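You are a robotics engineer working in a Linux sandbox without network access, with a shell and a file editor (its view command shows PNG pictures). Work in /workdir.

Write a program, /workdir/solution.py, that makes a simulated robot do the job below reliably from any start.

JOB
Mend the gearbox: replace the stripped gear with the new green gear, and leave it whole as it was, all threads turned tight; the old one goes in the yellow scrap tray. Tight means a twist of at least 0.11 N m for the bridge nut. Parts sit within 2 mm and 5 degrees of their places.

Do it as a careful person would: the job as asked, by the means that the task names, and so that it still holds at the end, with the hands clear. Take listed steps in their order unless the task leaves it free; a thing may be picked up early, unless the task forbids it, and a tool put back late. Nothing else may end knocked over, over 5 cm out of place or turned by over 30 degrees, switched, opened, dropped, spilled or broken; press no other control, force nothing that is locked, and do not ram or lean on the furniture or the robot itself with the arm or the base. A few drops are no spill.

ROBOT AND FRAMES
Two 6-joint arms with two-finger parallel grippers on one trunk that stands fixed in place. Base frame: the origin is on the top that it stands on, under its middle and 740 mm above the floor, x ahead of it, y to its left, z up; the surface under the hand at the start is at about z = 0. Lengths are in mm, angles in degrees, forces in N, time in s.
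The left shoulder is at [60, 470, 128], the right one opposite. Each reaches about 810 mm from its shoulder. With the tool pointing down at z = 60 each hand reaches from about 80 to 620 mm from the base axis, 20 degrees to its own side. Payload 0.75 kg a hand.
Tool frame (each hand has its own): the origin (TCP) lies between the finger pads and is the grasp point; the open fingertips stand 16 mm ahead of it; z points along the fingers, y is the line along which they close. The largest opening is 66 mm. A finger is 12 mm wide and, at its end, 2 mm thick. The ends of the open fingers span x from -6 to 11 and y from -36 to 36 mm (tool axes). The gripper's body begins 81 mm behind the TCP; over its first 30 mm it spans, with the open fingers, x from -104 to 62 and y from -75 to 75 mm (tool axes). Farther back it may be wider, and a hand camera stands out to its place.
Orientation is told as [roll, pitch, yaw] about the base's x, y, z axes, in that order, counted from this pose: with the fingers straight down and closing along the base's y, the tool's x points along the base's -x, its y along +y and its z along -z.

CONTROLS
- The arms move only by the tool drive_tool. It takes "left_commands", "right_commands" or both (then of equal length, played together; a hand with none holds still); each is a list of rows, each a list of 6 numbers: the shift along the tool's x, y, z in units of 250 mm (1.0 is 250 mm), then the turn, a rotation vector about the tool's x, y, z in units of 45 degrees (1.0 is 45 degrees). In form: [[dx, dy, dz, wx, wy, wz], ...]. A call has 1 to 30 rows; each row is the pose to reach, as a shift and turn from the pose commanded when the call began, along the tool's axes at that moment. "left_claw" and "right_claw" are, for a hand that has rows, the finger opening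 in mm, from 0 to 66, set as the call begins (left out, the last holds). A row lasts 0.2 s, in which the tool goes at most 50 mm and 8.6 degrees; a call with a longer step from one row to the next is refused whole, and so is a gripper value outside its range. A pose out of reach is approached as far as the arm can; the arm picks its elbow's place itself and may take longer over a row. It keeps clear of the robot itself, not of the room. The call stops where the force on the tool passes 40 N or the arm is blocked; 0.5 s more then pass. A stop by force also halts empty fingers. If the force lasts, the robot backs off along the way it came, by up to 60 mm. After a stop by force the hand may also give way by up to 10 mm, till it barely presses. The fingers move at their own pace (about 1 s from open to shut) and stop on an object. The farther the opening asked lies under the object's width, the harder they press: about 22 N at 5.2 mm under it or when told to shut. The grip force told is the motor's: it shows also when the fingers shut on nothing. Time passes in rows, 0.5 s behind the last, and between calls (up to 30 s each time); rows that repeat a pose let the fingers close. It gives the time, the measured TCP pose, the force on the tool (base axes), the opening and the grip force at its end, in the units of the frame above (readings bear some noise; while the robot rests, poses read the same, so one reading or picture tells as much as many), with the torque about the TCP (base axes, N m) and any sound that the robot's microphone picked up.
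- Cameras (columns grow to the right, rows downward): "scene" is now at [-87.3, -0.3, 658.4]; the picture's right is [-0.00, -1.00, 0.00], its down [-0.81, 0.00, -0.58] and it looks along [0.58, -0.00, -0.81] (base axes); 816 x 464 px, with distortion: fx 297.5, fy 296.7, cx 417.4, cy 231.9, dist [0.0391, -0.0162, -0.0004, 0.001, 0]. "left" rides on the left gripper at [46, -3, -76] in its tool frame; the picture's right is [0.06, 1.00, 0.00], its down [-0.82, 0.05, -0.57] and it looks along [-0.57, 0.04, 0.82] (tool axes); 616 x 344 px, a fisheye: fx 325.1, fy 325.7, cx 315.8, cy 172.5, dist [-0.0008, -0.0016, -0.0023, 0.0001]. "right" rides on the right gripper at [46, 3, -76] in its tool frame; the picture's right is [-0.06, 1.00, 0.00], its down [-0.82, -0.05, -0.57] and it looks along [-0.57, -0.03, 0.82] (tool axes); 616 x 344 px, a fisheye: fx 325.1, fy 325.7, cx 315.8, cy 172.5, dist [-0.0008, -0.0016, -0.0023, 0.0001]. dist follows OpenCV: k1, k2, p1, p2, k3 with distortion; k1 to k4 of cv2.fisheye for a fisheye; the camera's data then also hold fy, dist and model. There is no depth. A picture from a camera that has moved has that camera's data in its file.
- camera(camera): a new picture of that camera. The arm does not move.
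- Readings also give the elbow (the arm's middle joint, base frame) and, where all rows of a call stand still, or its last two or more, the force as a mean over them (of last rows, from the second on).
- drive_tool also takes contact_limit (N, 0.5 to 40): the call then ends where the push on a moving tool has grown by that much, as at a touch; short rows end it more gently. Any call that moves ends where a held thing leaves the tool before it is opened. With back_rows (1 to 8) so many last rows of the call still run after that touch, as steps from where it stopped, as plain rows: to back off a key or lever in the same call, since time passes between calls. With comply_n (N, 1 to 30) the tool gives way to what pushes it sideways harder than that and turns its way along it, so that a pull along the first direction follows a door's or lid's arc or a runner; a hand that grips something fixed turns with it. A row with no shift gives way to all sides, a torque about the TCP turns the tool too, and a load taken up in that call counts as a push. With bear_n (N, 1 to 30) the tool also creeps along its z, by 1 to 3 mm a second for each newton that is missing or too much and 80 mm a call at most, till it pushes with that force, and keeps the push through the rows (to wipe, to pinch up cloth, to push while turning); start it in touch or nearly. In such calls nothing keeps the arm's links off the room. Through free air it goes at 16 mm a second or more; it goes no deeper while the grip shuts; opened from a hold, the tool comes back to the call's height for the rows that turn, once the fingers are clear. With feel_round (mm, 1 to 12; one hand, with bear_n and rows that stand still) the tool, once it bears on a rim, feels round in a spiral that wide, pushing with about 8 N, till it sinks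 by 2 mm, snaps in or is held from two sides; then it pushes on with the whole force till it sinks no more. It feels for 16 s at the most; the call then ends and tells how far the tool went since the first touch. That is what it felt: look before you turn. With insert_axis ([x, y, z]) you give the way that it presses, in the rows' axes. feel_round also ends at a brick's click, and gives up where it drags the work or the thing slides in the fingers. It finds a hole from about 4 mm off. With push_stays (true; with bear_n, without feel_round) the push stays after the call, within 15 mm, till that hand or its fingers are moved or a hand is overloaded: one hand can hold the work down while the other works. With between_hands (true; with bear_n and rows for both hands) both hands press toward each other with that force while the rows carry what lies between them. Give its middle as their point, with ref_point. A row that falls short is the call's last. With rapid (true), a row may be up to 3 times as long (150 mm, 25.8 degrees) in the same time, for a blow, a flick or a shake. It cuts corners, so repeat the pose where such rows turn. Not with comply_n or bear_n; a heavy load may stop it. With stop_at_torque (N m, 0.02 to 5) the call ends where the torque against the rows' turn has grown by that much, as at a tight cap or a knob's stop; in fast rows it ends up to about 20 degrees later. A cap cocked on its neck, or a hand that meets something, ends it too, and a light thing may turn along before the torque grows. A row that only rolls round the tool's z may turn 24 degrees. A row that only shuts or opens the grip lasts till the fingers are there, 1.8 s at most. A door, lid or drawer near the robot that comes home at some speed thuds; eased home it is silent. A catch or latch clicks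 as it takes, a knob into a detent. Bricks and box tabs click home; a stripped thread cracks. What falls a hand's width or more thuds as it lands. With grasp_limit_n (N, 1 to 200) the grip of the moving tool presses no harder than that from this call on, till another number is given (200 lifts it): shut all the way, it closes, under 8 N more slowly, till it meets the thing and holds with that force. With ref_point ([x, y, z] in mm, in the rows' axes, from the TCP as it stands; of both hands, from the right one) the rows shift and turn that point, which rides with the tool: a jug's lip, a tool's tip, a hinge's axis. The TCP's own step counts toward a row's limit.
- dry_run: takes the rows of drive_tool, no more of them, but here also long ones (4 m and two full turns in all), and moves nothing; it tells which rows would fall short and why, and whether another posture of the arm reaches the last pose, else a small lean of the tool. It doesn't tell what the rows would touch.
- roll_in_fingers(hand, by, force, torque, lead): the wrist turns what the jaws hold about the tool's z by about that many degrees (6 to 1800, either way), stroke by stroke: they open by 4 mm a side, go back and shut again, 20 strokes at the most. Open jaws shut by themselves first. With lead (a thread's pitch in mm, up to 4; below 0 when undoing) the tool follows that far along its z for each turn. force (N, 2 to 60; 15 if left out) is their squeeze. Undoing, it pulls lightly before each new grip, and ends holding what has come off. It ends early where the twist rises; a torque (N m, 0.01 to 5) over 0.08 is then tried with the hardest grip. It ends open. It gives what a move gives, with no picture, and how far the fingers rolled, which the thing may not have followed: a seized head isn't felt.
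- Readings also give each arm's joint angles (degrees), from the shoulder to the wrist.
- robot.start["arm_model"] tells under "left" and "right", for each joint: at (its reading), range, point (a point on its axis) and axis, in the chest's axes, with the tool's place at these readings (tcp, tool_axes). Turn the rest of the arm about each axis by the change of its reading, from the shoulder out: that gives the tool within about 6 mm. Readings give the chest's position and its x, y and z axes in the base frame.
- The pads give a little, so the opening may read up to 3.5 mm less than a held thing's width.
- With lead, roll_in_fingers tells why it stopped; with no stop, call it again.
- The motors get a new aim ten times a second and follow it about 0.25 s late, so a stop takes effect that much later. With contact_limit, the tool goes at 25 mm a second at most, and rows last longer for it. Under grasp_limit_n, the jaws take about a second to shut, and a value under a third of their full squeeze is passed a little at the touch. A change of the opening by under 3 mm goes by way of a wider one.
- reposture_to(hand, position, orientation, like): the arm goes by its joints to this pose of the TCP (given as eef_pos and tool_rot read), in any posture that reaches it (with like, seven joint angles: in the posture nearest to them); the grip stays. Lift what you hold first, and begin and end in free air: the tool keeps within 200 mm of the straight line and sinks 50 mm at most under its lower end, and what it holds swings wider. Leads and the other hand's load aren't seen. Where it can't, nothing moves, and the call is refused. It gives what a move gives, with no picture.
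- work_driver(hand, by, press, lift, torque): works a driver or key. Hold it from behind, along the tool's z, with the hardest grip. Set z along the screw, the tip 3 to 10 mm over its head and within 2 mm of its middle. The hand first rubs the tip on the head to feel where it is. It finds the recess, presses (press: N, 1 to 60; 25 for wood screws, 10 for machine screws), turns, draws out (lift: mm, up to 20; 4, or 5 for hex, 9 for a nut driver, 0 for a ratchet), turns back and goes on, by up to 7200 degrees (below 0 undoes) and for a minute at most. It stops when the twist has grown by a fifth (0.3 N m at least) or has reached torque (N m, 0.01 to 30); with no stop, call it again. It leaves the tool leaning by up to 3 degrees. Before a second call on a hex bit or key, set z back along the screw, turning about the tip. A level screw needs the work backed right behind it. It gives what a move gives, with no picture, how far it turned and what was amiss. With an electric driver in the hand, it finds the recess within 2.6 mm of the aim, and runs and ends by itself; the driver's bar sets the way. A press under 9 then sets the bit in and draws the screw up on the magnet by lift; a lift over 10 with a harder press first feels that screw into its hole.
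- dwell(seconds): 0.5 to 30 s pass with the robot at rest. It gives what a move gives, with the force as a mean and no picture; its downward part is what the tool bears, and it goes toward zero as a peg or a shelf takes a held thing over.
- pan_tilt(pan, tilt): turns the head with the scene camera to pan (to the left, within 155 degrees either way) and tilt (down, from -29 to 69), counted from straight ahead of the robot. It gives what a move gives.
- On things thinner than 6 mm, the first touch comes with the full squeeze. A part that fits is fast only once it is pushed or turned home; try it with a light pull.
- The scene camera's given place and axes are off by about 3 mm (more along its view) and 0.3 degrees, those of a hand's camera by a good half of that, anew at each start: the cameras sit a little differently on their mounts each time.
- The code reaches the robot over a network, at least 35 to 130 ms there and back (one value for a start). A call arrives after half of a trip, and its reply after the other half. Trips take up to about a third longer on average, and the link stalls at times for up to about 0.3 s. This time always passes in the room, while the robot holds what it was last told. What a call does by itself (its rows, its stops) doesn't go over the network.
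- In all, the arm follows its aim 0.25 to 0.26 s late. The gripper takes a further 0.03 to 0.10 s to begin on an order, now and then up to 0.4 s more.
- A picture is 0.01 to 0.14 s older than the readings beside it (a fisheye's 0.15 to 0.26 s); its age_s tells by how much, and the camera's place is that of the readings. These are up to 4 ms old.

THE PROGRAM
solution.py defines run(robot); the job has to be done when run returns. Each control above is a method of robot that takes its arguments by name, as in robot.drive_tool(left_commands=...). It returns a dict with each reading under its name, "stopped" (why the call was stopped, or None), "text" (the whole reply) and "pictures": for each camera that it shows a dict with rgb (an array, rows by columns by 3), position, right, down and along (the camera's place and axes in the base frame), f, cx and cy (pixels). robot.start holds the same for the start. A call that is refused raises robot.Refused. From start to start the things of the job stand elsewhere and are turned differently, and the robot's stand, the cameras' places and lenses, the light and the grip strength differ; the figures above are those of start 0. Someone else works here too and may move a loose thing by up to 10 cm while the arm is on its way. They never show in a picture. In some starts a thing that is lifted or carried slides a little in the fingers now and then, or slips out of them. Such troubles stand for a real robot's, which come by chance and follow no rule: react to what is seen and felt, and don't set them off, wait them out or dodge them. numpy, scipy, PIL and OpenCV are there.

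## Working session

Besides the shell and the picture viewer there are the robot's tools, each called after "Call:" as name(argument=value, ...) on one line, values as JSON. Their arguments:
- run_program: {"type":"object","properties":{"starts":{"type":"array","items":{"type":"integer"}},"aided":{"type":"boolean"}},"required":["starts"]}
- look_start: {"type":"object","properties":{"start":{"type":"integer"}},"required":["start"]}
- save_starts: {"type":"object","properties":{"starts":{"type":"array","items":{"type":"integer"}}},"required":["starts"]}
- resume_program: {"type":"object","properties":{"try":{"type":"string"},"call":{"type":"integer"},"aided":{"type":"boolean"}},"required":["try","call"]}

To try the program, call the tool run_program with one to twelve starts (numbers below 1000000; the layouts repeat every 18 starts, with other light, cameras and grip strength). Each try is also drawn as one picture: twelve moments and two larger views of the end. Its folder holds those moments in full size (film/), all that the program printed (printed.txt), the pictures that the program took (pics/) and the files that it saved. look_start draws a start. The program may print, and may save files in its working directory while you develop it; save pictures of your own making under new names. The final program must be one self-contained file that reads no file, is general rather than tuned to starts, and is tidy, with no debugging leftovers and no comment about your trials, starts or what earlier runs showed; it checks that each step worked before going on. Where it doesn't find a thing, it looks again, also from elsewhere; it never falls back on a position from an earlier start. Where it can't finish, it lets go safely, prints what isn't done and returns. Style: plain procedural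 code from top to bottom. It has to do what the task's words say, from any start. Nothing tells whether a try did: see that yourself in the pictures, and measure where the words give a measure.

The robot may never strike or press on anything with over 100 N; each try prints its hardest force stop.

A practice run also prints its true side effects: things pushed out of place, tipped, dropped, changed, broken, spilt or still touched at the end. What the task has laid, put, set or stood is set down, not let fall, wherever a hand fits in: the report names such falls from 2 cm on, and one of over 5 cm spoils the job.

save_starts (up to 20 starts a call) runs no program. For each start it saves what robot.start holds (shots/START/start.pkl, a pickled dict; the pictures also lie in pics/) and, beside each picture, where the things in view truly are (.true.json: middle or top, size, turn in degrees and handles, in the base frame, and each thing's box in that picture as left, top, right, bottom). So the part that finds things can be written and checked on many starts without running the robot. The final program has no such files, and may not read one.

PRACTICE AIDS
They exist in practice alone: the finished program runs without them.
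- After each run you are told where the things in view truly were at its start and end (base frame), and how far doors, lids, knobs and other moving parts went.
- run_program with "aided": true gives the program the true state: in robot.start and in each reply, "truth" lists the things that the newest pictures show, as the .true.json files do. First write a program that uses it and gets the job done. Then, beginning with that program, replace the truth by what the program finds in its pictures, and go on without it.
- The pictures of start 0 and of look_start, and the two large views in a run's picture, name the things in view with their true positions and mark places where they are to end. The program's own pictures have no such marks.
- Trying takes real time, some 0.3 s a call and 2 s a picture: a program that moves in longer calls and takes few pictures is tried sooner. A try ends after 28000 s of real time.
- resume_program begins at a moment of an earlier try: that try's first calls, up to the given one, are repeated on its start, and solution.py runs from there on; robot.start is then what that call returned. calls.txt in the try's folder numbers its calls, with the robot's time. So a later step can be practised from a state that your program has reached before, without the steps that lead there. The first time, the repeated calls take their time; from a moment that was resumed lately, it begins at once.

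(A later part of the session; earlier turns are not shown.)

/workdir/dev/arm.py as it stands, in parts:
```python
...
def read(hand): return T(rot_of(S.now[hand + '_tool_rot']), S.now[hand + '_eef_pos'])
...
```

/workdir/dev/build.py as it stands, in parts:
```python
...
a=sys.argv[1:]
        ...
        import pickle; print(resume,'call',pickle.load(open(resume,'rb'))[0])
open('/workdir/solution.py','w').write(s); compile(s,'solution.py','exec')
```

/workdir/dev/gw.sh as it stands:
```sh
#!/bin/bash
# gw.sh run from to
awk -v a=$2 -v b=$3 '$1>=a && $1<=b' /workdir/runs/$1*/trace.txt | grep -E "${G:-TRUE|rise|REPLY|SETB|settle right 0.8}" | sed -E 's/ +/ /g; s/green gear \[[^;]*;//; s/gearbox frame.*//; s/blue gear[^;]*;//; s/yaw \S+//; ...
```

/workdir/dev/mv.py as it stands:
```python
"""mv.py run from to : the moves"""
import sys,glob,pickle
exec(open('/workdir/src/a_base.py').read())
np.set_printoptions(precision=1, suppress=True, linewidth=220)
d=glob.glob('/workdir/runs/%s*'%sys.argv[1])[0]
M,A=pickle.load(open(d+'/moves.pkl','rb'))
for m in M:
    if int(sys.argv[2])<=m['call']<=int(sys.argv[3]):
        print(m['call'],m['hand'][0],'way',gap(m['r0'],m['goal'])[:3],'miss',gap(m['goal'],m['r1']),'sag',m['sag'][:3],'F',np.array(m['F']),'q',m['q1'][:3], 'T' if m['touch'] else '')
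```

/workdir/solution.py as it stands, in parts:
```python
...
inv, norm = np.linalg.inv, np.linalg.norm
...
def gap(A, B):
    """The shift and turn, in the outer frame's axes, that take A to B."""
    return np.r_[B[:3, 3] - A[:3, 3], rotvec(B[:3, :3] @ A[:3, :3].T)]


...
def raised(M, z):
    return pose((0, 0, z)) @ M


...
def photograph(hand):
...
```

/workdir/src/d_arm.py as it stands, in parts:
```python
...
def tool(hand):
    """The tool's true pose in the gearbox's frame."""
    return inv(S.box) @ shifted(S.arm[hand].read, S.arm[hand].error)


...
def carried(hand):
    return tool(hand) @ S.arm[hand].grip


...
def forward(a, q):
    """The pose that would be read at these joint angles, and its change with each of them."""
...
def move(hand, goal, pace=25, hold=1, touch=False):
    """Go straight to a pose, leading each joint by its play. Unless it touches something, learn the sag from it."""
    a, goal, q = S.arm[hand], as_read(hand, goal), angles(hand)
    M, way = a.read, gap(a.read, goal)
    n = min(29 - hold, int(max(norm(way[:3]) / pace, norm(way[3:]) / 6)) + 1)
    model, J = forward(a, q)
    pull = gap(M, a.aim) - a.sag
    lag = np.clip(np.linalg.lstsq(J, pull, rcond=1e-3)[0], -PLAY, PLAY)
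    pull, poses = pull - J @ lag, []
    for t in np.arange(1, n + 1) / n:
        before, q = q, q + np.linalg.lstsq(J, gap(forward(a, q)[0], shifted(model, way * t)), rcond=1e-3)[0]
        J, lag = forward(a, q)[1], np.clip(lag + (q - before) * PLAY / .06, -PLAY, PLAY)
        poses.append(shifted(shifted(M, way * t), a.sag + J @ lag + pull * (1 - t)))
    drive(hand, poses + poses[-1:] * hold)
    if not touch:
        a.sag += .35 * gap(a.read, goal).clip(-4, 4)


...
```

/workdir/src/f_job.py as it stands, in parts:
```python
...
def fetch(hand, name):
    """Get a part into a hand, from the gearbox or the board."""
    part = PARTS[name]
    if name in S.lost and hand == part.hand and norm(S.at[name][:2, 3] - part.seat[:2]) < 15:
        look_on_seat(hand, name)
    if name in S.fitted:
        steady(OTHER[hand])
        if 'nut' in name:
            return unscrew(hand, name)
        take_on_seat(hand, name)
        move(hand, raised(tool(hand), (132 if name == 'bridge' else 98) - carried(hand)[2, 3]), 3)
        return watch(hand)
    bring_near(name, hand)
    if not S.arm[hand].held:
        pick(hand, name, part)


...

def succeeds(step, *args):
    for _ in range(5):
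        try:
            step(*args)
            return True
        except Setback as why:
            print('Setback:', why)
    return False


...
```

Call:
run_program(starts=[140,141,142,143,144,145,146,148,149,151,153,156], aided=true)

```text
start 140: the program ran to its end; ended at 905 s after 631 calls; force stops 0; side effects: none; picture: runs/037_start140/film.png
truly, at the start (base frame, mm): blue gear middle [300.0, -63.0, 62.0], turned -90.0 degrees; green gear middle [390.0, -192.0, 30.0], turned -91.0 degrees; white gear middle [300.0, -132.0, 77.0], turned -90.0 degrees; bearing bridge middle [300.0, -90.0, 88.0], turned -90.0 degrees; bridge nut middle [300.0, 0.0, 91.0], turned -90.0 degrees; bridge nut middle [300.0, -180.0, 91.0], turned -90.0 degrees; output pulley middle [300.0, -132.0, 99.0], turned -90.0 degrees; stripped gear middle [300.0, -97.0, 66.0], turned -90.0 degrees; yellow scrap tray top [385.0, 125.0, 22.0], turned -90.0 degrees; yellow scrap tray middle [385.0, 125.0, 29.0], turned -90.0 degrees; motor pinion middle [300.0, -28.0, 59.0], turned to 0.0 degrees (shut 0.0, open 360.0); gearbox frame middle [300.0, -90.0, 56.0], turned -90.0 degrees; cream project board middle [315.0, -90.0, 16.0], turned -90.0 degrees; gearbox leaflet middle [588.0, -107.0, 133.0], turned -90.0 degrees
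truly, at the end (base frame, mm): blue gear middle [300.0, -62.0, 62.0], turned -90.0 degrees; green gear middle [300.0, -97.0, 66.0], turned -120.0 degrees; white gear middle [300.0, -131.0, 77.0], turned -93.0 degrees; bearing bridge middle [300.0, -89.0, 88.0], turned -90.0 degrees; bridge nut middle [300.0, 0.0, 91.0], turned -53.0 degrees; bridge nut middle [299.0, -180.0, 91.0], turned -22.0 degrees; output pulley middle [300.0, -131.0, 99.0], turned -93.0 degrees; stripped gear middle [391.0, 120.0, 34.0], turned -16.0 degrees; yellow scrap tray top [390.0, 124.0, 22.0], turned -90.0 degrees; yellow scrap tray middle [390.0, 124.0, 29.0], turned -90.0 degrees; gearbox frame middle [300.0, -90.0, 56.0], turned -90.0 degrees; cream project board middle [315.0, -90.0, 16.0], turned -90.0 degrees; motor pinion middle [300.0, -28.0, 59.0], turned to 0.0 degrees (shut 0.0, open 360.0); gearbox leaflet middle [588.0, -107.0, 133.0], turned -90.0 degrees
truly, parts that move: motor pinion turns from 0 (shut) to 360 (open) degrees: 0 at the start, 0 to 0 on the way, 0 at the end
time 905 calls 631

start 141: the program ran to its end; ended at 897 s after 615 calls; force stops 0; side effects: none; picture: runs/037_start141/film.png
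truly, at the start (base frame, mm): blue gear middle [350.0, -13.0, 62.0], turned -90.0 degrees; green gear middle [436.0, 34.0, 30.0], turned -169.0 degrees; white gear middle [350.0, -82.0, 77.0], turned -90.0 degrees; bearing bridge middle [350.0, -40.0, 88.0], turned -90.0 degrees; bridge nut middle [350.0, 50.0, 91.0], turned -90.0 degrees; bridge nut middle [350.0, -130.0, 91.0], turned -90.0 degrees; output pulley middle [350.0, -82.0, 99.0], turned -90.0 degrees; stripped gear middle [350.0, -47.0, 66.0], turned -90.0 degrees; yellow scrap tray top [393.0, 137.0, 22.0], turned -86.0 degrees; motor pinion middle [350.0, 22.0, 59.0], turned to -0.0 degrees (shut 0.0, open 360.0); yellow scrap tray middle [393.0, 137.0, 29.0], turned -86.0 degrees; gearbox frame middle [350.0, -40.0, 56.0], turned -90.0 degrees; cream project board middle [365.0, -40.0, 16.0], turned -90.0 degrees; gearbox leaflet middle [640.0, -53.0, 133.0], turned -89.0 degrees
truly, at the end (base frame, mm): blue gear middle [351.0, -13.0, 62.0], turned -90.0 degrees; green gear middle [351.0, -48.0, 66.0], turned -151.0 degrees; white gear middle [351.0, -82.0, 77.0], turned -93.0 degrees; bearing bridge middle [351.0, -40.0, 88.0], turned -90.0 degrees; bridge nut middle [351.0, 50.0, 91.0], turned 49.0 degrees; bridge nut middle [351.0, -130.0, 91.0], turned 22.0 degrees; output pulley middle [351.0, -82.0, 99.0], turned -93.0 degrees; stripped gear middle [391.0, 135.0, 34.0], turned -141.0 degrees; yellow scrap tray top [393.0, 137.0, 22.0], turned -86.0 degrees; yellow scrap tray middle [393.0, 137.0, 29.0], turned -86.0 degrees; motor pinion middle [351.0, 21.0, 59.0], turned to -0.0 degrees (shut 0.0, open 360.0); gearbox frame middle [351.0, -40.0, 56.0], turned -90.0 degrees; cream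 project board middle [365.0, -40.0, 16.0], turned -90.0 degrees
truly, parts that move: motor pinion turns from 0 (shut) to 360 (open) degrees: -0 at the start, -0 to -0 on the way, -0 at the end
time 897 calls 615

start 142: the program ran to its end; ended at 844 s after 604 calls; force stops 0; side effects: none; picture: runs/037_start142/film.png
truly, at the start (base frame, mm): blue gear middle [350.0, -63.0, 62.0], turned -90.0 degrees; green gear middle [268.0, -284.0, 30.0], turned -64.0 degrees; white gear middle [350.0, -131.0, 77.0], turned -90.0 degrees; bearing bridge middle [350.0, -90.0, 88.0], turned -90.0 degrees; bridge nut middle [350.0, 0.0, 91.0], turned -90.0 degrees; bridge nut middle [350.0, -180.0, 91.0], turned -90.0 degrees; output pulley middle [350.0, -131.0, 99.0], turned -90.0 degrees; stripped gear middle [350.0, -97.0, 66.0], turned -90.0 degrees; yellow scrap tray top [370.0, 94.0, 22.0], turned -77.0 degrees; motor pinion middle [350.0, -28.0, 59.0], turned to 0.0 degrees (shut 0.0, open 360.0); yellow scrap tray middle [370.0, 94.0, 29.0], turned -77.0 degrees; gearbox frame middle [350.0, -90.0, 56.0], turned -90.0 degrees; cream project board middle [365.0, -90.0, 16.0], turned -90.0 degrees; gearbox leaflet middle [640.0, -73.0, 133.0], turned -90.0 degrees
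truly, at the end (base frame, mm): blue gear middle [350.0, -62.0, 62.0], turned -90.0 degrees; green gear middle [350.0, -97.0, 66.0], turned 0.0 degrees; white gear middle [350.0, -131.0, 77.0], turned -83.0 degrees; bearing bridge middle [351.0, -89.0, 88.0], turned -90.0 degrees; bridge nut middle [350.0, 0.0, 91.0], turned 28.0 degrees; bridge nut middle [350.0, -180.0, 91.0], turned 49.0 degrees; output pulley middle [350.0, -131.0, 99.0], turned -83.0 degrees; stripped gear middle [371.0, 92.0, 34.0], turned -134.0 degrees; yellow scrap tray top [370.0, 94.0, 22.0], turned -77.0 degrees; yellow scrap tray middle [370.0, 94.0, 29.0], turned -77.0 degrees; gearbox frame middle [350.0, -90.0, 56.0], turned -90.0 degrees; cream project board middle [365.0, -90.0, 16.0], turned -90.0 degrees; motor pinion middle [350.0, -28.0, 59.0], turned to -0.0 degrees (shut 0.0, open 360.0)
truly, parts that move: motor pinion turns from 0 (shut) to 360 (open) degrees: 0 at the start, 0 to 0 on the way, -0 at the end
time 844 calls 604

start 143: the program ran to its end; ended at 914 s after 642 calls; force stops 0; side effects: none; picture: runs/037_start143/film.png
truly, at the start (base frame, mm): blue gear middle [350.0, -63.0, 62.0], turned -90.0 degrees; green gear middle [333.0, -327.0, 30.0], turned -94.0 degrees; white gear middle [350.0, -132.0, 77.0], turned -90.0 degrees; bearing bridge middle [350.0, -90.0, 88.0], turned -90.0 degrees; bridge nut middle [350.0, 0.0, 91.0], turned -90.0 degrees; bridge nut middle [350.0, -180.0, 91.0], turned -90.0 degrees; output pulley middle [350.0, -132.0, 99.0], turned -90.0 degrees; stripped gear middle [350.0, -97.0, 66.0], turned -90.0 degrees; yellow scrap tray top [435.0, 125.0, 22.0], turned -90.0 degrees; motor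 pinion middle [350.0, -28.0, 59.0], turned to 0.0 degrees (shut 0.0, open 360.0); gearbox frame middle [350.0, -90.0, 56.0], turned -90.0 degrees; yellow scrap tray middle [435.0, 125.0, 29.0], turned -90.0 degrees; cream project board middle [365.0, -90.0, 16.0], turned -90.0 degrees; gearbox leaflet middle [635.0, -90.0, 133.0], turned -90.0 degrees
truly, at the end (base frame, mm): blue gear middle [351.0, -62.0, 62.0], turned -90.0 degrees; green gear middle [351.0, -97.0, 66.0], turned -90.0 degrees; white gear middle [351.0, -131.0, 77.0], turned -88.0 degrees; bearing bridge middle [351.0, -89.0, 88.0], turned -90.0 degrees; bridge nut middle [351.0, 0.0, 91.0], turned 46.0 degrees; bridge nut middle [350.0, -180.0, 91.0], turned 55.0 degrees; output pulley middle [351.0, -131.0, 99.0], turned -88.0 degrees; stripped gear middle [434.0, 124.0, 34.0], turned -121.0 degrees; yellow scrap tray top [435.0, 125.0, 22.0], turned -90.0 degrees; gearbox frame middle [351.0, -90.0, 56.0], turned -90.0 degrees; yellow scrap tray middle [435.0, 125.0, 29.0], turned -90.0 degrees; cream project board middle [365.0, -90.0, 16.0], turned -90.0 degrees; motor pinion middle [351.0, -28.0, 59.0], turned to -0.0 degrees (shut 0.0, open 360.0)
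truly, parts that move: motor pinion turns from 0 (shut) to 360 (open) degrees: 0 at the start, 0 to 0 on the way, -0 at the end
Setback: the bridge slipped out of the fingers
time 914 calls 642

start 144: the program ran to its end; ended at 871 s after 628 calls; force stops 0; side effects: none; picture: runs/037_start144/film.png
truly, at the start (base frame, mm): blue gear middle [250.0, -13.0, 62.0], turned -90.0 degrees; green gear middle [286.0, -258.0, 30.0], turned 105.0 degrees; white gear middle [250.0, -82.0, 77.0], turned -90.0 degrees; bearing bridge middle [250.0, -40.0, 88.0], turned -90.0 degrees; bridge nut middle [250.0, 50.0, 91.0], turned -90.0 degrees; bridge nut middle [250.0, -130.0, 91.0], turned -90.0 degrees; output pulley middle [250.0, -82.0, 99.0], turned -90.0 degrees; stripped gear middle [250.0, -47.0, 66.0], turned -90.0 degrees; yellow scrap tray top [335.0, 175.0, 22.0], turned -90.0 degrees; yellow scrap tray middle [335.0, 175.0, 29.0], turned -90.0 degrees; motor pinion middle [250.0, 22.0, 59.0], turned to 0.0 degrees (shut 0.0, open 360.0); gearbox frame middle [250.0, -40.0, 56.0], turned -90.0 degrees; cream project board middle [265.0, -40.0, 16.0], turned -90.0 degrees; gearbox leaflet middle [542.0, -32.0, 133.0], turned -89.0 degrees
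truly, at the end (base frame, mm): blue gear middle [250.0, -13.0, 62.0], turned -90.0 degrees; green gear middle [250.0, -47.0, 66.0], turned 104.0 degrees; white gear middle [250.0, -82.0, 77.0], turned -79.0 degrees; bearing bridge middle [250.0, -40.0, 88.0], turned -91.0 degrees; bridge nut middle [251.0, 50.0, 91.0], turned 32.0 degrees; bridge nut middle [250.0, -130.0, 91.0], turned 34.0 degrees; output pulley middle [250.0, -82.0, 99.0], turned -79.0 degrees; stripped gear middle [333.0, 172.0, 34.0], turned -135.0 degrees; yellow scrap tray top [335.0, 175.0, 22.0], turned -90.0 degrees; yellow scrap tray middle [335.0, 175.0, 29.0], turned -90.0 degrees; gearbox frame middle [250.0, -40.0, 56.0], turned -90.0 degrees; motor pinion middle [250.0, 21.0, 59.0], turned to -0.0 degrees (shut 0.0, open 360.0); cream project board middle [265.0, -40.0, 16.0], turned -90.0 degrees; gearbox leaflet middle [542.0, -32.0, 133.0], turned -89.0 degrees
truly, parts that move: motor pinion turns from 0 (shut) to 360 (open) degrees: 0 at the start, 0 to 0 on the way, -0 at the end
time 871 calls 628

start 145: the program ran to its end; ended at 872 s after 641 calls; force stops 0; side effects: none; picture: runs/037_start145/film.png
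truly, at the start (base frame, mm): blue gear middle [350.0, -13.0, 62.0], turned -90.0 degrees; green gear middle [336.0, -252.0, 30.0], turned -56.0 degrees; white gear middle [350.0, -81.0, 77.0], turned -90.0 degrees; bearing bridge middle [350.0, -40.0, 88.0], turned -90.0 degrees; bridge nut middle [350.0, 50.0, 91.0], turned -90.0 degrees; bridge nut middle [350.0, -130.0, 91.0], turned -90.0 degrees; output pulley middle [350.0, -81.0, 99.0], turned -90.0 degrees; stripped gear middle [350.0, -47.0, 66.0], turned -90.0 degrees; yellow scrap tray top [435.0, 175.0, 22.0], turned -90.0 degrees; motor pinion middle [350.0, 22.0, 59.0], turned to 0.0 degrees (shut 0.0, open 360.0); gearbox frame middle [350.0, -40.0, 56.0], turned -90.0 degrees; yellow scrap tray middle [435.0, 175.0, 29.0], turned -90.0 degrees; cream project board middle [365.0, -40.0, 16.0], turned -90.0 degrees; gearbox leaflet middle [635.0, -40.0, 133.0], turned -90.0 degrees
truly, at the end (base frame, mm): blue gear middle [351.0, -13.0, 62.0], turned -90.0 degrees; green gear middle [350.0, -47.0, 66.0], turned -60.0 degrees; white gear middle [350.0, -81.0, 77.0], turned -90.0 degrees; bearing bridge middle [350.0, -39.0, 88.0], turned -91.0 degrees; bridge nut middle [351.0, 50.0, 91.0], turned 22.0 degrees; bridge nut middle [350.0, -130.0, 91.0], turned 22.0 degrees; output pulley middle [350.0, -81.0, 99.0], turned -90.0 degrees; stripped gear middle [435.0, 175.0, 34.0], turned -135.0 degrees; yellow scrap tray top [435.0, 175.0, 22.0], turned -90.0 degrees; yellow scrap tray middle [435.0, 175.0, 29.0], turned -90.0 degrees; gearbox frame middle [350.0, -40.0, 56.0], turned -90.0 degrees; motor pinion middle [351.0, 22.0, 59.0], turned to -0.0 degrees (shut 0.0, open 360.0); cream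 project board middle [365.0, -40.0, 16.0], turned -90.0 degrees
truly, parts that move: motor pinion turns from 0 (shut) to 360 (open) degrees: 0 at the start, 0 to 0 on the way, -0 at the end
time 872 calls 641

start 146: the program ran to its end; ended at 938 s after 660 calls; force stops 0; side effects: none; picture: runs/037_start146/film.png
truly, at the start (base frame, mm): blue gear middle [350.0, -13.0, 62.0], turned -90.0 degrees; green gear middle [374.0, -196.0, 30.0], turned -151.0 degrees; white gear middle [350.0, -82.0, 77.0], turned -90.0 degrees; bearing bridge middle [350.0, -40.0, 88.0], turned -90.0 degrees; bridge nut middle [350.0, 50.0, 91.0], turned -90.0 degrees; bridge nut middle [350.0, -130.0, 91.0], turned -90.0 degrees; output pulley middle [350.0, -82.0, 99.0], turned -90.0 degrees; stripped gear middle [350.0, -47.0, 66.0], turned -90.0 degrees; yellow scrap tray top [435.0, 175.0, 22.0], turned -90.0 degrees; gearbox frame middle [350.0, -40.0, 56.0], turned -90.0 degrees; motor pinion middle [350.0, 22.0, 59.0], turned to 0.0 degrees (shut 0.0, open 360.0); cream project board middle [365.0, -40.0, 16.0], turned -90.0 degrees; yellow scrap tray middle [435.0, 175.0, 29.0], turned -90.0 degrees; gearbox leaflet middle [641.0, -52.0, 133.0], turned -90.0 degrees
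truly, at the end (base frame, mm): blue gear middle [350.0, -13.0, 62.0], turned -90.0 degrees; green gear middle [350.0, -47.0, 66.0], turned -135.0 degrees; white gear middle [350.0, -82.0, 77.0], turned -85.0 degrees; bearing bridge middle [350.0, -40.0, 88.0], turned -90.0 degrees; bridge nut middle [351.0, 50.0, 91.0], turned 37.0 degrees; bridge nut middle [350.0, -130.0, 91.0], turned 64.0 degrees; output pulley middle [350.0, -82.0, 99.0], turned -85.0 degrees; stripped gear middle [434.0, 173.0, 34.0], turned -105.0 degrees; yellow scrap tray top [435.0, 175.0, 22.0], turned -90.0 degrees; yellow scrap tray middle [435.0, 175.0, 29.0], turned -90.0 degrees; motor pinion middle [350.0, 21.0, 59.0], turned to 0.0 degrees (shut 0.0, open 360.0); gearbox frame middle [350.0, -40.0, 56.0], turned -90.0 degrees; cream project board middle [365.0, -40.0, 16.0], turned -90.0 degrees
truly, parts that move: motor pinion turns from 0 (shut) to 360 (open) degrees: 0 at the start, 0 to 0 on the way, 0 at the end
time 938 calls 660

start 148: the program ran to its end; ended at 906 s after 643 calls; force stops 0; side effects: none; picture: runs/037_start148/film.png
truly, at the start (base frame, mm): blue gear middle [350.0, -13.0, 62.0], turned -90.0 degrees; green gear middle [299.0, -324.0, 30.0], turned -90.0 degrees; white gear middle [350.0, -82.0, 77.0], turned -90.0 degrees; bearing bridge middle [350.0, -40.0, 88.0], turned -90.0 degrees; bridge nut middle [350.0, 50.0, 91.0], turned -90.0 degrees; bridge nut middle [350.0, -130.0, 91.0], turned -90.0 degrees; output pulley middle [350.0, -82.0, 99.0], turned -90.0 degrees; stripped gear middle [350.0, -47.0, 66.0], turned -90.0 degrees; yellow scrap tray top [435.0, 175.0, 22.0], turned -90.0 degrees; gearbox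 frame middle [350.0, -40.0, 56.0], turned -90.0 degrees; motor pinion middle [350.0, 22.0, 59.0], turned to 0.0 degrees (shut 0.0, open 360.0); cream project board middle [365.0, -40.0, 16.0], turned -90.0 degrees; yellow scrap tray middle [435.0, 175.0, 29.0], turned -90.0 degrees; gearbox leaflet middle [635.0, -40.0, 133.0], turned -90.0 degrees
truly, at the end (base frame, mm): blue gear middle [350.0, -13.0, 62.0], turned -90.0 degrees; green gear middle [350.0, -47.0, 66.0], turned -90.0 degrees; white gear middle [350.0, -82.0, 77.0], turned -92.0 degrees; bearing bridge middle [351.0, -40.0, 88.0], turned -90.0 degrees; bridge nut middle [351.0, 50.0, 91.0], turned 65.0 degrees; bridge nut middle [350.0, -130.0, 91.0], turned 40.0 degrees; output pulley middle [350.0, -82.0, 99.0], turned -92.0 degrees; stripped gear middle [434.0, 173.0, 34.0], turned -151.0 degrees; yellow scrap tray top [435.0, 175.0, 22.0], turned -90.0 degrees; yellow scrap tray middle [435.0, 175.0, 29.0], turned -90.0 degrees; gearbox frame middle [350.0, -40.0, 56.0], turned -90.0 degrees; motor pinion middle [350.0, 21.0, 59.0], turned to -0.0 degrees (shut 0.0, open 360.0); cream project board middle [365.0, -40.0, 16.0], turned -90.0 degrees
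truly, parts that move: motor pinion turns from 0 (shut) to 360 (open) degrees: 0 at the start, 0 to 0 on the way, -0 at the end
Setback: the right nut slipped out of the fingers
time 906 calls 643

start 149: the program ran to its end; ended at 459 s after 316 calls; force stops 0; side effects: none; picture: runs/037_start149/film.png
truly, at the start (base frame, mm): blue gear middle [250.0, -13.0, 62.0], turned -90.0 degrees; green gear middle [304.0, -261.0, 30.0], turned 135.0 degrees; white gear middle [250.0, -82.0, 77.0], turned -90.0 degrees; bearing bridge middle [250.0, -40.0, 88.0], turned -90.0 degrees; bridge nut middle [250.0, 50.0, 91.0], turned -90.0 degrees; bridge nut middle [250.0, -130.0, 91.0], turned -90.0 degrees; output pulley middle [250.0, -82.0, 99.0], turned -90.0 degrees; stripped gear middle [250.0, -47.0, 66.0], turned -90.0 degrees; yellow scrap tray top [335.0, 175.0, 22.0], turned -90.0 degrees; yellow scrap tray middle [335.0, 175.0, 29.0], turned -90.0 degrees; motor pinion middle [250.0, 22.0, 59.0], turned to 0.0 degrees (shut 0.0, open 360.0); gearbox frame middle [250.0, -40.0, 56.0], turned -90.0 degrees; cream project board middle [265.0, -40.0, 16.0], turned -90.0 degrees; gearbox leaflet middle [542.0, -57.0, 133.0], turned -91.0 degrees
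truly, at the end (base frame, mm): blue gear middle [250.0, -13.0, 62.0], turned -90.0 degrees; green gear middle [304.0, -261.0, 30.0], turned 135.0 degrees; white gear middle [250.0, -82.0, 77.0], turned -90.0 degrees; bearing bridge middle [250.0, -40.0, 88.0], turned -90.0 degrees; bridge nut middle [164.0, 99.0, 24.0], turned -178.0 degrees; bridge nut middle [163.0, -178.0, 24.0], turned 91.0 degrees; output pulley middle [250.0, -82.0, 99.0], turned -90.0 degrees; stripped gear middle [250.0, -48.0, 66.0], turned -90.0 degrees; yellow scrap tray top [335.0, 175.0, 22.0], turned -90.0 degrees; yellow scrap tray middle [335.0, 175.0, 29.0], turned -90.0 degrees; motor pinion middle [250.0, 21.0, 59.0], turned to -0.0 degrees (shut 0.0, open 360.0); gearbox frame middle [250.0, -40.0, 56.0], turned -90.0 degrees; cream project board middle [265.0, -40.0, 16.0], turned -90.0 degrees; gearbox leaflet middle [542.0, -57.0, 133.0], turned -91.0 degrees
truly, parts that move: motor pinion turns from 0 (shut) to 360 (open) degrees: 0 at the start, 0 to 0 on the way, -0 at the end
Setback: the bridge slipped out of the fingers
Setback: the bridge slipped out of the fingers
Setback: a move of the left hand was refused: row 1 steps farther than a row can; nothing moved
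Setback: a move of the left hand was refused: row 1 steps farther than a row can; nothing moved
Setback: a move of the left hand was refused: row 1 steps farther than a row can; nothing moved
Not done: take the bridge off, take the old gear off, put the new gear on, put the bridge back, screw the right nut tight, screw the left nut tight, put the old gear in the tray
time 459 calls 316

start 151: the program ran to its end; ended at 945 s after 702 calls; force stops 0; side effects: none; picture: runs/037_start151/film.png
truly, at the start (base frame, mm): blue gear middle [350.0, 37.0, 62.0], turned -90.0 degrees; green gear middle [386.0, -231.0, 30.0], turned -22.0 degrees; white gear middle [350.0, -31.0, 77.0], turned -90.0 degrees; bearing bridge middle [350.0, 10.0, 88.0], turned -90.0 degrees; bridge nut middle [350.0, 100.0, 91.0], turned -90.0 degrees; bridge nut middle [350.0, -80.0, 91.0], turned -90.0 degrees; output pulley middle [350.0, -31.0, 99.0], turned -90.0 degrees; stripped gear middle [350.0, 3.0, 66.0], turned -90.0 degrees; yellow scrap tray top [435.0, 225.0, 22.0], turned -90.0 degrees; motor pinion middle [350.0, 72.0, 59.0], turned to 0.0 degrees (shut 0.0, open 360.0); gearbox frame middle [350.0, 10.0, 56.0], turned -90.0 degrees; yellow scrap tray middle [435.0, 225.0, 29.0], turned -90.0 degrees; cream project board middle [365.0, 10.0, 16.0], turned -90.0 degrees; gearbox leaflet middle [635.0, 10.0, 133.0], turned -90.0 degrees
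truly, at the end (base frame, mm): blue gear middle [350.0, 38.0, 62.0], turned -90.0 degrees; green gear middle [350.0, 3.0, 66.0], turned -15.0 degrees; white gear middle [350.0, -31.0, 77.0], turned -79.0 degrees; bearing bridge middle [350.0, 11.0, 88.0], turned -90.0 degrees; bridge nut middle [350.0, 100.0, 91.0], turned 38.0 degrees; bridge nut middle [350.0, -80.0, 91.0], turned 43.0 degrees; output pulley middle [350.0, -31.0, 99.0], turned -79.0 degrees; stripped gear middle [436.0, 224.0, 34.0], turned -121.0 degrees; yellow scrap tray top [435.0, 225.0, 22.0], turned -90.0 degrees; yellow scrap tray middle [435.0, 225.0, 29.0], turned -90.0 degrees; motor pinion middle [350.0, 72.0, 59.0], turned to 0.0 degrees (shut 0.0, open 360.0); gearbox frame middle [350.0, 10.0, 56.0], turned -90.0 degrees; cream project board middle [365.0, 10.0, 16.0], turned -90.0 degrees; yellow duster middle [134.0, -721.0, 23.0], its own corners [[194.0, -819.0, 13.0], [105.0, -807.0, 20.0], [12.0, -637.0, 21.0], [243.0, -643.0, 29.0]], 37% lying open
truly, parts that move: motor pinion turns from 0 (shut) to 360 (open) degrees: 0 at the start, 0 to 0 on the way, 0 at the end
time 945 calls 702

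start 153: the program ran to its end; ended at 978 s after 675 calls; force stops 0; side effects: none; picture: runs/037_start153/film.png
truly, at the start (base frame, mm): blue gear middle [350.0, -13.0, 62.0], turned -90.0 degrees; green gear middle [392.0, -199.0, 30.0], turned -172.0 degrees; white gear middle [350.0, -82.0, 77.0], turned -90.0 degrees; bearing bridge middle [350.0, -40.0, 88.0], turned -90.0 degrees; bridge nut middle [350.0, 50.0, 91.0], turned -90.0 degrees; bridge nut middle [350.0, -130.0, 91.0], turned -90.0 degrees; output pulley middle [350.0, -82.0, 99.0], turned -90.0 degrees; stripped gear middle [350.0, -47.0, 66.0], turned -90.0 degrees; yellow scrap tray top [435.0, 175.0, 22.0], turned -90.0 degrees; motor pinion middle [350.0, 22.0, 59.0], turned to 0.0 degrees (shut 0.0, open 360.0); gearbox frame middle [350.0, -40.0, 56.0], turned -90.0 degrees; yellow scrap tray middle [435.0, 175.0, 29.0], turned -90.0 degrees; cream project board middle [365.0, -40.0, 16.0], turned -90.0 degrees; gearbox leaflet middle [644.0, -21.0, 133.0], turned -90.0 degrees
truly, at the end (base frame, mm): blue gear middle [350.0, -13.0, 62.0], turned -92.0 degrees; green gear middle [350.0, -47.0, 66.0], turned -177.0 degrees; white gear middle [350.0, -82.0, 77.0], turned -87.0 degrees; bearing bridge middle [350.0, -40.0, 88.0], turned -90.0 degrees; bridge nut middle [351.0, 50.0, 91.0], turned 1.0 degrees; bridge nut middle [350.0, -130.0, 91.0], turned 39.0 degrees; output pulley middle [350.0, -82.0, 99.0], turned -85.0 degrees; stripped gear middle [438.0, 171.0, 34.0], turned -152.0 degrees; yellow scrap tray top [438.0, 175.0, 22.0], turned -90.0 degrees; yellow scrap tray middle [438.0, 175.0, 29.0], turned -90.0 degrees; gearbox frame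 middle [350.0, -40.0, 56.0], turned -90.0 degrees; motor pinion middle [350.0, 21.0, 59.0], turned to 0.0 degrees (shut 0.0, open 360.0); cream project board middle [365.0, -40.0, 16.0], turned -90.0 degrees
truly, parts that move: motor pinion turns from 0 (shut) to 360 (open) degrees: 0 at the start, 0 to 0 on the way, 0 at the end
time 978 calls 675

start 156: the program ran to its end; ended at 873 s after 601 calls; force stops 0; side effects: none; picture: runs/037_start156/film.png
truly, at the start (base frame, mm): blue gear middle [350.0, 37.0, 62.0], turned -90.0 degrees; green gear middle [250.0, 108.0, 30.0], turned -26.0 degrees; white gear middle [350.0, -32.0, 77.0], turned -90.0 degrees; bearing bridge middle [350.0, 10.0, 88.0], turned -90.0 degrees; bridge nut middle [350.0, 100.0, 91.0], turned -90.0 degrees; bridge nut middle [350.0, -80.0, 91.0], turned -90.0 degrees; output pulley middle [350.0, -32.0, 99.0], turned -90.0 degrees; stripped gear middle [350.0, 3.0, 66.0], turned -90.0 degrees; yellow scrap tray top [435.0, 225.0, 22.0], turned -90.0 degrees; motor pinion middle [350.0, 72.0, 59.0], turned to -0.0 degrees (shut 0.0, open 360.0); gearbox frame middle [350.0, 10.0, 56.0], turned -90.0 degrees; yellow scrap tray middle [435.0, 225.0, 29.0], turned -90.0 degrees; cream project board middle [365.0, 10.0, 16.0], turned -90.0 degrees; gearbox leaflet middle [635.0, 10.0, 133.0], turned -90.0 degrees
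truly, at the end (base frame, mm): blue gear middle [350.0, 37.0, 62.0], turned -90.0 degrees; green gear middle [350.0, 3.0, 66.0], turned 15.0 degrees; white gear middle [350.0, -32.0, 77.0], turned -91.0 degrees; bearing bridge middle [350.0, 11.0, 88.0], turned -90.0 degrees; bridge nut middle [350.0, 100.0, 91.0], turned -8.0 degrees; bridge nut middle [350.0, -80.0, 91.0], turned 48.0 degrees; output pulley middle [350.0, -32.0, 99.0], turned -91.0 degrees; stripped gear middle [434.0, 225.0, 34.0], turned -135.0 degrees; yellow scrap tray top [435.0, 225.0, 22.0], turned -90.0 degrees; yellow scrap tray middle [435.0, 225.0, 29.0], turned -90.0 degrees; motor pinion middle [350.0, 72.0, 59.0], turned to -0.0 degrees (shut 0.0, open 360.0); gearbox frame middle [350.0, 10.0, 56.0], turned -90.0 degrees; cream project board middle [365.0, 10.0, 16.0], turned -90.0 degrees; yellow duster middle [134.0, -721.0, 23.0], its own corners [[193.0, -819.0, 13.0], [104.0, -807.0, 20.0], [11.0, -637.0, 21.0], [243.0, -643.0, 29.0]], 37% lying open
truly, parts that move: motor pinion turns from 0 (shut) to 360 (open) degrees: -0 at the start, -0 to -0 on the way, -0 at the end
time 874 calls 601
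```

```bash
cd /workdir; c=$(grep "MARK 3" runs/037_start149/trace.txt | awk '{print $1}'); G="TRUE|REPLY|SETB|STEP|> |touch|locate|take |travel" W=170 dev/gw.sh 037_start149 $c 400 | cut -c1-175; python3 dev/mv.py 037_start149 285 320 | cut -c1-150
```

```text
255 STEP 3 take_off bridge
255 > steady left
255 > take_on_seat bridge
255 > come_over 44.0
259 travel 44.0   F[-0.1 0.6 1.8] 
260 TRUE bridge nut [-86, 139, 24] t0
260 sight -> True 0.90/155 err [-5.3 2.6 0.6 0.2 -0.2 -3.8]
261 settle 1.5   F[0.7 0.9 1.9] 
262 sight -> True 0.85/181 err [-4.8 2.8 1.1 0.1 -0. -3.8]
266 settle 1.0   F[ 2.1 2.4 -0.7] 
267 settle 0.9   F[-0.8 0.2 1.1] 
268 fingers 0.0   F[-0.1 1.2 0.6] 
268 take bridge   F[-0.1 1.2 0.6]  held [ 0. 0. 81.][0. 0. 0.]
269 REPLY ['stopped in row 16 (hand): the held thing left the tool; the commanded pose is now the measured one']
271 SETBACK the bridge slipped out of the fingers
271 STEP 3 take_off bridge
271 > look_on_seat bridge
273 travel 66.0   F[-2.3 -2.7 0.4] 
274 TRUE white gear [0, -42, 77] t0; bridge [0, 0, 88] t0; pulley [0, -42, 99] t0
274 locate bridge 10.0 -> True 0.96/88 [-0.5 0.4 81.4][-0.2 -0.1 0.3]
274 > steady left
275 touch [ 1.1 82.6 113.8] tilt[-0.7 53.6]  F[ 0.3 -0.2 -1.8] 
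278 travel left 42.0   F[ 2.7 -4.4 -0.5] 
281 settle left 2.0   F[-0.2 -0.5 -0.4] 
284 settle left 2.0   F[0.3 0.4 1.5] 
289 settle left 1.2   F[0.3 1.2 0.8] 
290 touch [ 1.1 87.2 72.1] tilt[-0.3 51.5]  F[ 0.2 1.6 11.1] 
290 > take_on_seat bridge
290 > come_over 44.0
292 travel 44.0   F[ 2.9 4.5 -0.3] 
293 TRUE stripped gear [0, -8, 66] t0
296 settle 1.5   F[ 0.2 0.6 -1.6] 
298 settle 1.0   F[2.5 5.2 0.4] 
299 settle 0.9   F[-0.4 0.9 2.3] 
300 fingers 0.0   F[ 0.6 0.2 -0.1] 
300 take bridge   F[ 0.6 0.2 -0.1]  held [ 0. 0. 82.][0. 0. 0.]
301 REPLY ['stopped in row 18 (hand): the held thing left the tool; the commanded pose is now the measured one']
303 SETBACK the bridge slipped out of the fingers
303 STEP 3 take_off bridge
303 > look_on_seat bridge
305 travel 66.0   F[1.1 0.8 1.8] 
306 TRUE white gear [0, -42, 77] t0; bridge [0, 0, 88] t0; pulley [0, -42, 99] t0
306 locate bridge 10.0 -> True 0.98/88 [-0.4 0.5 81.5][-0.3 0. -0.1]
306 > steady left
307 SETBACK a move of the left hand was refused: row 1 steps farther than a row can; nothing moved
307 STEP 3 take_off bridge
307 > steady left
308 SETBACK a move of the left hand was refused: row 1 steps farther than a row can; nothing moved
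308 STEP 3 take_off bridge
308 > steady left
309 SETBACK a move of the left hand was refused: row 1 steps farther than a row can; nothing moved
309 > clear_away
312 travel   F[-0.4 0.7 1.3] 
313 touch [ 1.8 85.3 113.2] tilt[-1. 53.1]  F[ 0.4 0.2 -3.2] 
316 travel left   F[-1.1 1.1 -0.3] 
286 l way [ 0.5  2.1 -5. ] miss [ 1.  -1.5  1.3 -0.4  0.1  0. ] sag [-3.9  3.6 -5.2] F [-0.4 -1.3  2.2] q [ 57.2   9.8 123.5] 
287 l way [-1.   1.5 -1.3] miss [ 0.9 -0.3  2.1  0.  -0.   0.1] sag [-4.3  4.1 -5.6] F [ 2.7 -3.5 -2.1] q [ 57.3   9.4 123.6] 
288 l way [-0.9  0.3 -2.1] miss [ 1.3 -0.1  0.6 -0.1 -0.4  0. ] sag [-4.6  4.2 -6.4] F [ 0.7 -1.2  2. ] q [ 57.3   9.6 123.8] 
289 l way [-1.3  0.1 -0.6] miss [ 0.6  0.5 -0.7  0.2  0.   0.2] sag [-5.1  4.2 -6.6] F [0.3 1.2 0.8] q [ 57.3   9.7 123.9] 
290 l way [ -0.6  -0.5 -18.3] miss [ 1.1 -4.8 11.1 -1.5  0.2  0.4] sag [-5.3  4.  -6.4] F [ 0.2  1.6 11.1] q [ 57.4  11.5 124.2] T
292 r way [-1.9 -0.1 -0.3] miss [-0.3 -0.4 -3.3 -0.2  0.2 -0.1] sag [-2.1 -2.3 -2.9] F [ 2.9  4.5 -0.3] q [61.6 13.5 94.6] 
294 r way [ 0.2 -0.6 -8.9] miss [-0.4 -1.  -3.4 -0.3  0.  -0. ] sag [-2.  -2.2 -1.7] F [0.3 1.9 0.9] q [61.7 14.2 96.1] 
295 r way [0.4 1.  3.4] miss [-0.8 -0.9 -2.4 -0.4  0.2  0.2] sag [-1.8 -1.8 -0.5] F [ 0.7  0.7 -2.2] q [61.7 14.2 95.9] 
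296 r way [0.8 0.9 2.4] miss [-0.3  0.5 -1.1  0.   0.2  0.1] sag [-1.5 -1.5  0.3] F [ 0.2  0.6 -1.6] q [61.7 14.2 95.7] 
298 r way [ 0.4 -1.5 -0.9] miss [ 0.6 -0.   0.3  0.1 -0.2 -0.3] sag [-1.4 -1.7  0.7] F [2.5 5.2 0.4] q [61.7 14.1 96.1] 
299 r way [ -0.6   0.  -14.3] miss [-0.4  0.3  1.   0.   0.2 -0.2] sag [-1.6 -1.7  0.6] F [-0.4  0.9  2.3] q [61.7 15.  97.3] 
305 r way [ -0.2   1.  -15.4] miss [-1.6  0.6 -1.7 -0.3  0.4 -0.1] sag [-1.5 -1.8  0.2] F [1.1 0.8 1.8] q [61.8 13.2 93.6] 
310 r way [-0. -0. 73.] miss [ 0.  -0.9 -3.2 -0.4  0.2  0.4] sag [-1.  -2.   0.8] F [ 0.8  0.5 -1.9] q [61.8 11.  83.1] 
312 r way [-0.2 -3.1 -1.5] miss [-1.2  1.4  0.4  0.8  0.4  0.4] sag [-1.  -1.7  1.9] F [-0.4  0.7  1.3] q [ 35.3 -22.3 117.7] 
313 l way [-0. -0. 25.] miss [ 1.  -1.7 15.8 -1.8  0.   0.8] sag [-5.3  4.  -6.4] F [ 0.4  0.2 -3.2] q [ 57.5   6.3 122.5] T
314 l way [-0.   0.  91.6] miss [-0.7  0.3  4.6 -0.8 -0.4  0. ] sag [-5.3  4.  -6.4] F [ 0.1  0.  -2.4] q [ 57.5  -3.3 113.9] 
316 l way [-0.3  4.5  1.8] miss [ 0.4 -2.3 -2.4 -1.1 -0.4  0.3] sag [-5.   3.9 -7.8] F [-1.1  1.1 -0.3] q [ 39.4 -24.6 120.5] 
```

```bash
cd /workdir; for f in $(grep -l "slipped" runs/0[23]*/trace.txt); do echo "== $f"; grep -B4 "slipped" $f | grep -E "take |REPLY|slipped|travel|inspect" | sed -E 's/ +/ /g; s/tilt\[[^]]*\]//; s/the commanded pose.*//; s/Mz \S+//' | cut -c1-135; done 2>&1 | head -75
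```

```text
== runs/025_start5/trace.txt
 105 170s SETBACK the left nut slipped out of the fingers
== runs/026_start26/trace.txt
 528 703s take right bridge -> [ 90. -35. 55.1]  yaw -89.8 F[-3.8 -3.4 0.3]  w 25.4 held [ 90.5 -24.9 39.2][-10.3 0. 0.2]
 530 706s SETBACK the bridge slipped out of the fingers
== runs/027_start10/trace.txt
 100 158s REPLY ['heard: thud']
 101 161s SETBACK the left nut slipped out of the fingers
== runs/027_start20/trace.txt
 209 335s REPLY ['heard: thud']
 210 338s SETBACK the right nut slipped out of the fingers
== runs/027_start26/trace.txt
 109 161s REPLY ['stopped in row 3 (left hand): the held thing left the tool; 
 111 166s SETBACK the left nut slipped out of the fingers
== runs/030_start18/trace.txt
 298 426s take right bridge -> [ 89.2 -50.3 53.7]  yaw -90.5 F[-0.5 0.4 0.8]  w 25.4 held [ 89.4 -41.4 37.9][-10.3 0.8 -0.5]
 300 429s SETBACK the bridge slipped out of the fingers
== runs/030_start30/trace.txt
 96 152s SETBACK the left nut slipped out of the fingers
== runs/033_start122/trace.txt
 603 791s take right bridge -> [ -2.3 -11.7 94.5]  yaw -89.7 F[-1.2 -0.7 2.4]  w 28.9 held [ 0. 0. 82.][0. 0. 0.]
 605 796s SETBACK the bridge slipped out of the fingers
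== runs/037_start143/trace.txt
 313 461s take right bridge -> [ 87.7 -49.9 53.8]  yaw -90.6 F[-1. -1.1 0.3]  w 25.5 held [ 88.3 -39.4 37.4][-10.1 0.4 0. ]
 315 464s SETBACK the bridge slipped out of the fingers
== runs/037_start148/trace.txt
 205 317s SETBACK the right nut slipped out of the fingers
== runs/037_start149/trace.txt
 268 402s take right bridge -> [ -0.4 -12. 93.8]  yaw -90.0 F[-0.1 1.2 0.6]  w 25.5 held [ 0. 0. 81.][0. 0. 0.]
 269 402s REPLY ['stopped in row 16 (right hand): the held thing left the tool; 
 271 409s SETBACK the bridge slipped out of the fingers
 300 435s take right bridge -> [ -0.8 -12.5 96.2]  yaw -90.2 F[ 0.6 0.2 -0.1]  w 25.5 held [ 0. 0. 82.][0. 0. 0.]
 301 435s REPLY ['stopped in row 18 (right hand): the held thing left the tool; 
 303 443s SETBACK the bridge slipped out of the fingers
```

```bash
cd /workdir; python3 - <<'E'
p='src/d_arm.py'; s=open(p).read()
old='''    n = min(29 - hold, int(max(norm(way[:3]) / pace, norm(way[3:]) / 6)) + 1)
    model, J = forward(a, q)
    pull = gap(M, a.aim) - a.sag
'''
new='''    pull = gap(M, a.aim) - a.sag
    n = min(29 - hold, int(max(norm(way[:3]) / pace, norm((way - pull)[:3]) / 25, norm(way[3:]) / 6)) + 1)
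    model, J = forward(a, q)
'''
assert old in s
s=s.replace(old,new); open(p,'w').write(s)
p='src/f_job.py'; s=open(p).read()
s=s.replace('''def succeeds(step, *args):
    for _ in range(5):''','''def succeeds(step, *args):
    for _ in range(7):''')
open(p,'w').write(s)
E
python3 dev/build.py 3 3 037_start149
python3 - <<'E'
s=open('/workdir/solution.py').read()
old="""        move(hand, raised(tool(hand), (132 if name == 'bridge' else 98) - carried(hand)[2, 3]), 3)
"""
new="""        G0 = tool(hand)
        for dz in range(6, 52, 6):
            move(hand, raised(G0, dz), 3, 0, touch=True); photograph(hand)
"""
assert old in s
open('/workdir/solution.py','w').write(s.replace(old,new))
E
```

```text
/workdir/runs/037_start149/mark3.pkl call 255
```

Call:
resume_program(try="037_start149", call=255, aided=true)

```text
start 149: the program ran to its end; ended at 484 s after 110 calls; force stops 0; side effects: gb frame is still touched; picture: runs/038_start149/film.png
truly, at the start (base frame, mm): blue gear middle [250.0, -13.0, 62.0], turned -90.0 degrees; green gear middle [304.0, -261.0, 30.0], turned 135.0 degrees; white gear middle [250.0, -82.0, 77.0], turned -90.0 degrees; bearing bridge middle [250.0, -40.0, 88.0], turned -90.0 degrees; bridge nut middle [250.0, 50.0, 91.0], turned -90.0 degrees; bridge nut middle [250.0, -130.0, 91.0], turned -90.0 degrees; output pulley middle [250.0, -82.0, 99.0], turned -90.0 degrees; stripped gear middle [250.0, -47.0, 66.0], turned -90.0 degrees; yellow scrap tray top [335.0, 175.0, 22.0], turned -90.0 degrees; yellow scrap tray middle [335.0, 175.0, 29.0], turned -90.0 degrees; motor pinion middle [250.0, 22.0, 59.0], turned to 0.0 degrees (shut 0.0, open 360.0); gearbox frame middle [250.0, -40.0, 56.0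], turned -90.0 degrees; cream project board middle [265.0, -40.0, 16.0], turned -90.0 degrees; gearbox leaflet middle [542.0, -57.0, 133.0], turned -91.0 degrees
truly, at the end (base frame, mm): blue gear middle [250.0, -13.0, 62.0], turned -90.0 degrees; green gear middle [304.0, -261.0, 30.0], turned 135.0 degrees; white gear middle [341.0, -121.0, 42.0], turned -88.0 degrees; bearing bridge middle [341.0, -78.0, 44.0], turned -90.0 degrees; bridge nut middle [164.0, 99.0, 24.0], turned -178.0 degrees; bridge nut middle [163.0, -178.0, 24.0], turned 91.0 degrees; output pulley middle [341.0, -118.0, 63.0], turned -88.0 degrees; stripped gear middle [250.0, -47.0, 66.0], turned -88.0 degrees; motor pinion middle [250.0, 21.0, 59.0], turned to -0.0 degrees (shut 0.0, open 360.0); gearbox frame middle [250.0, -40.0, 56.0], turned -90.0 degrees; cream project board middle [265.0, -40.0, 16.0], turned -90.0 degrees; yellow scrap tray middle [335.0, 175.0, 29.0], turned -90.0 degrees; gearbox leaflet middle [542.0, -57.0, 133.0], turned -91.0 degrees
truly, parts that move: motor pinion turns from 0 (shut) to 360 (open) degrees: 0 at the start, 0 to 0 on the way, -0 at the end
Setback: the bridge slipped out of the fingers
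Setback: the bridge slipped out of the fingers
time 484 calls 365
```

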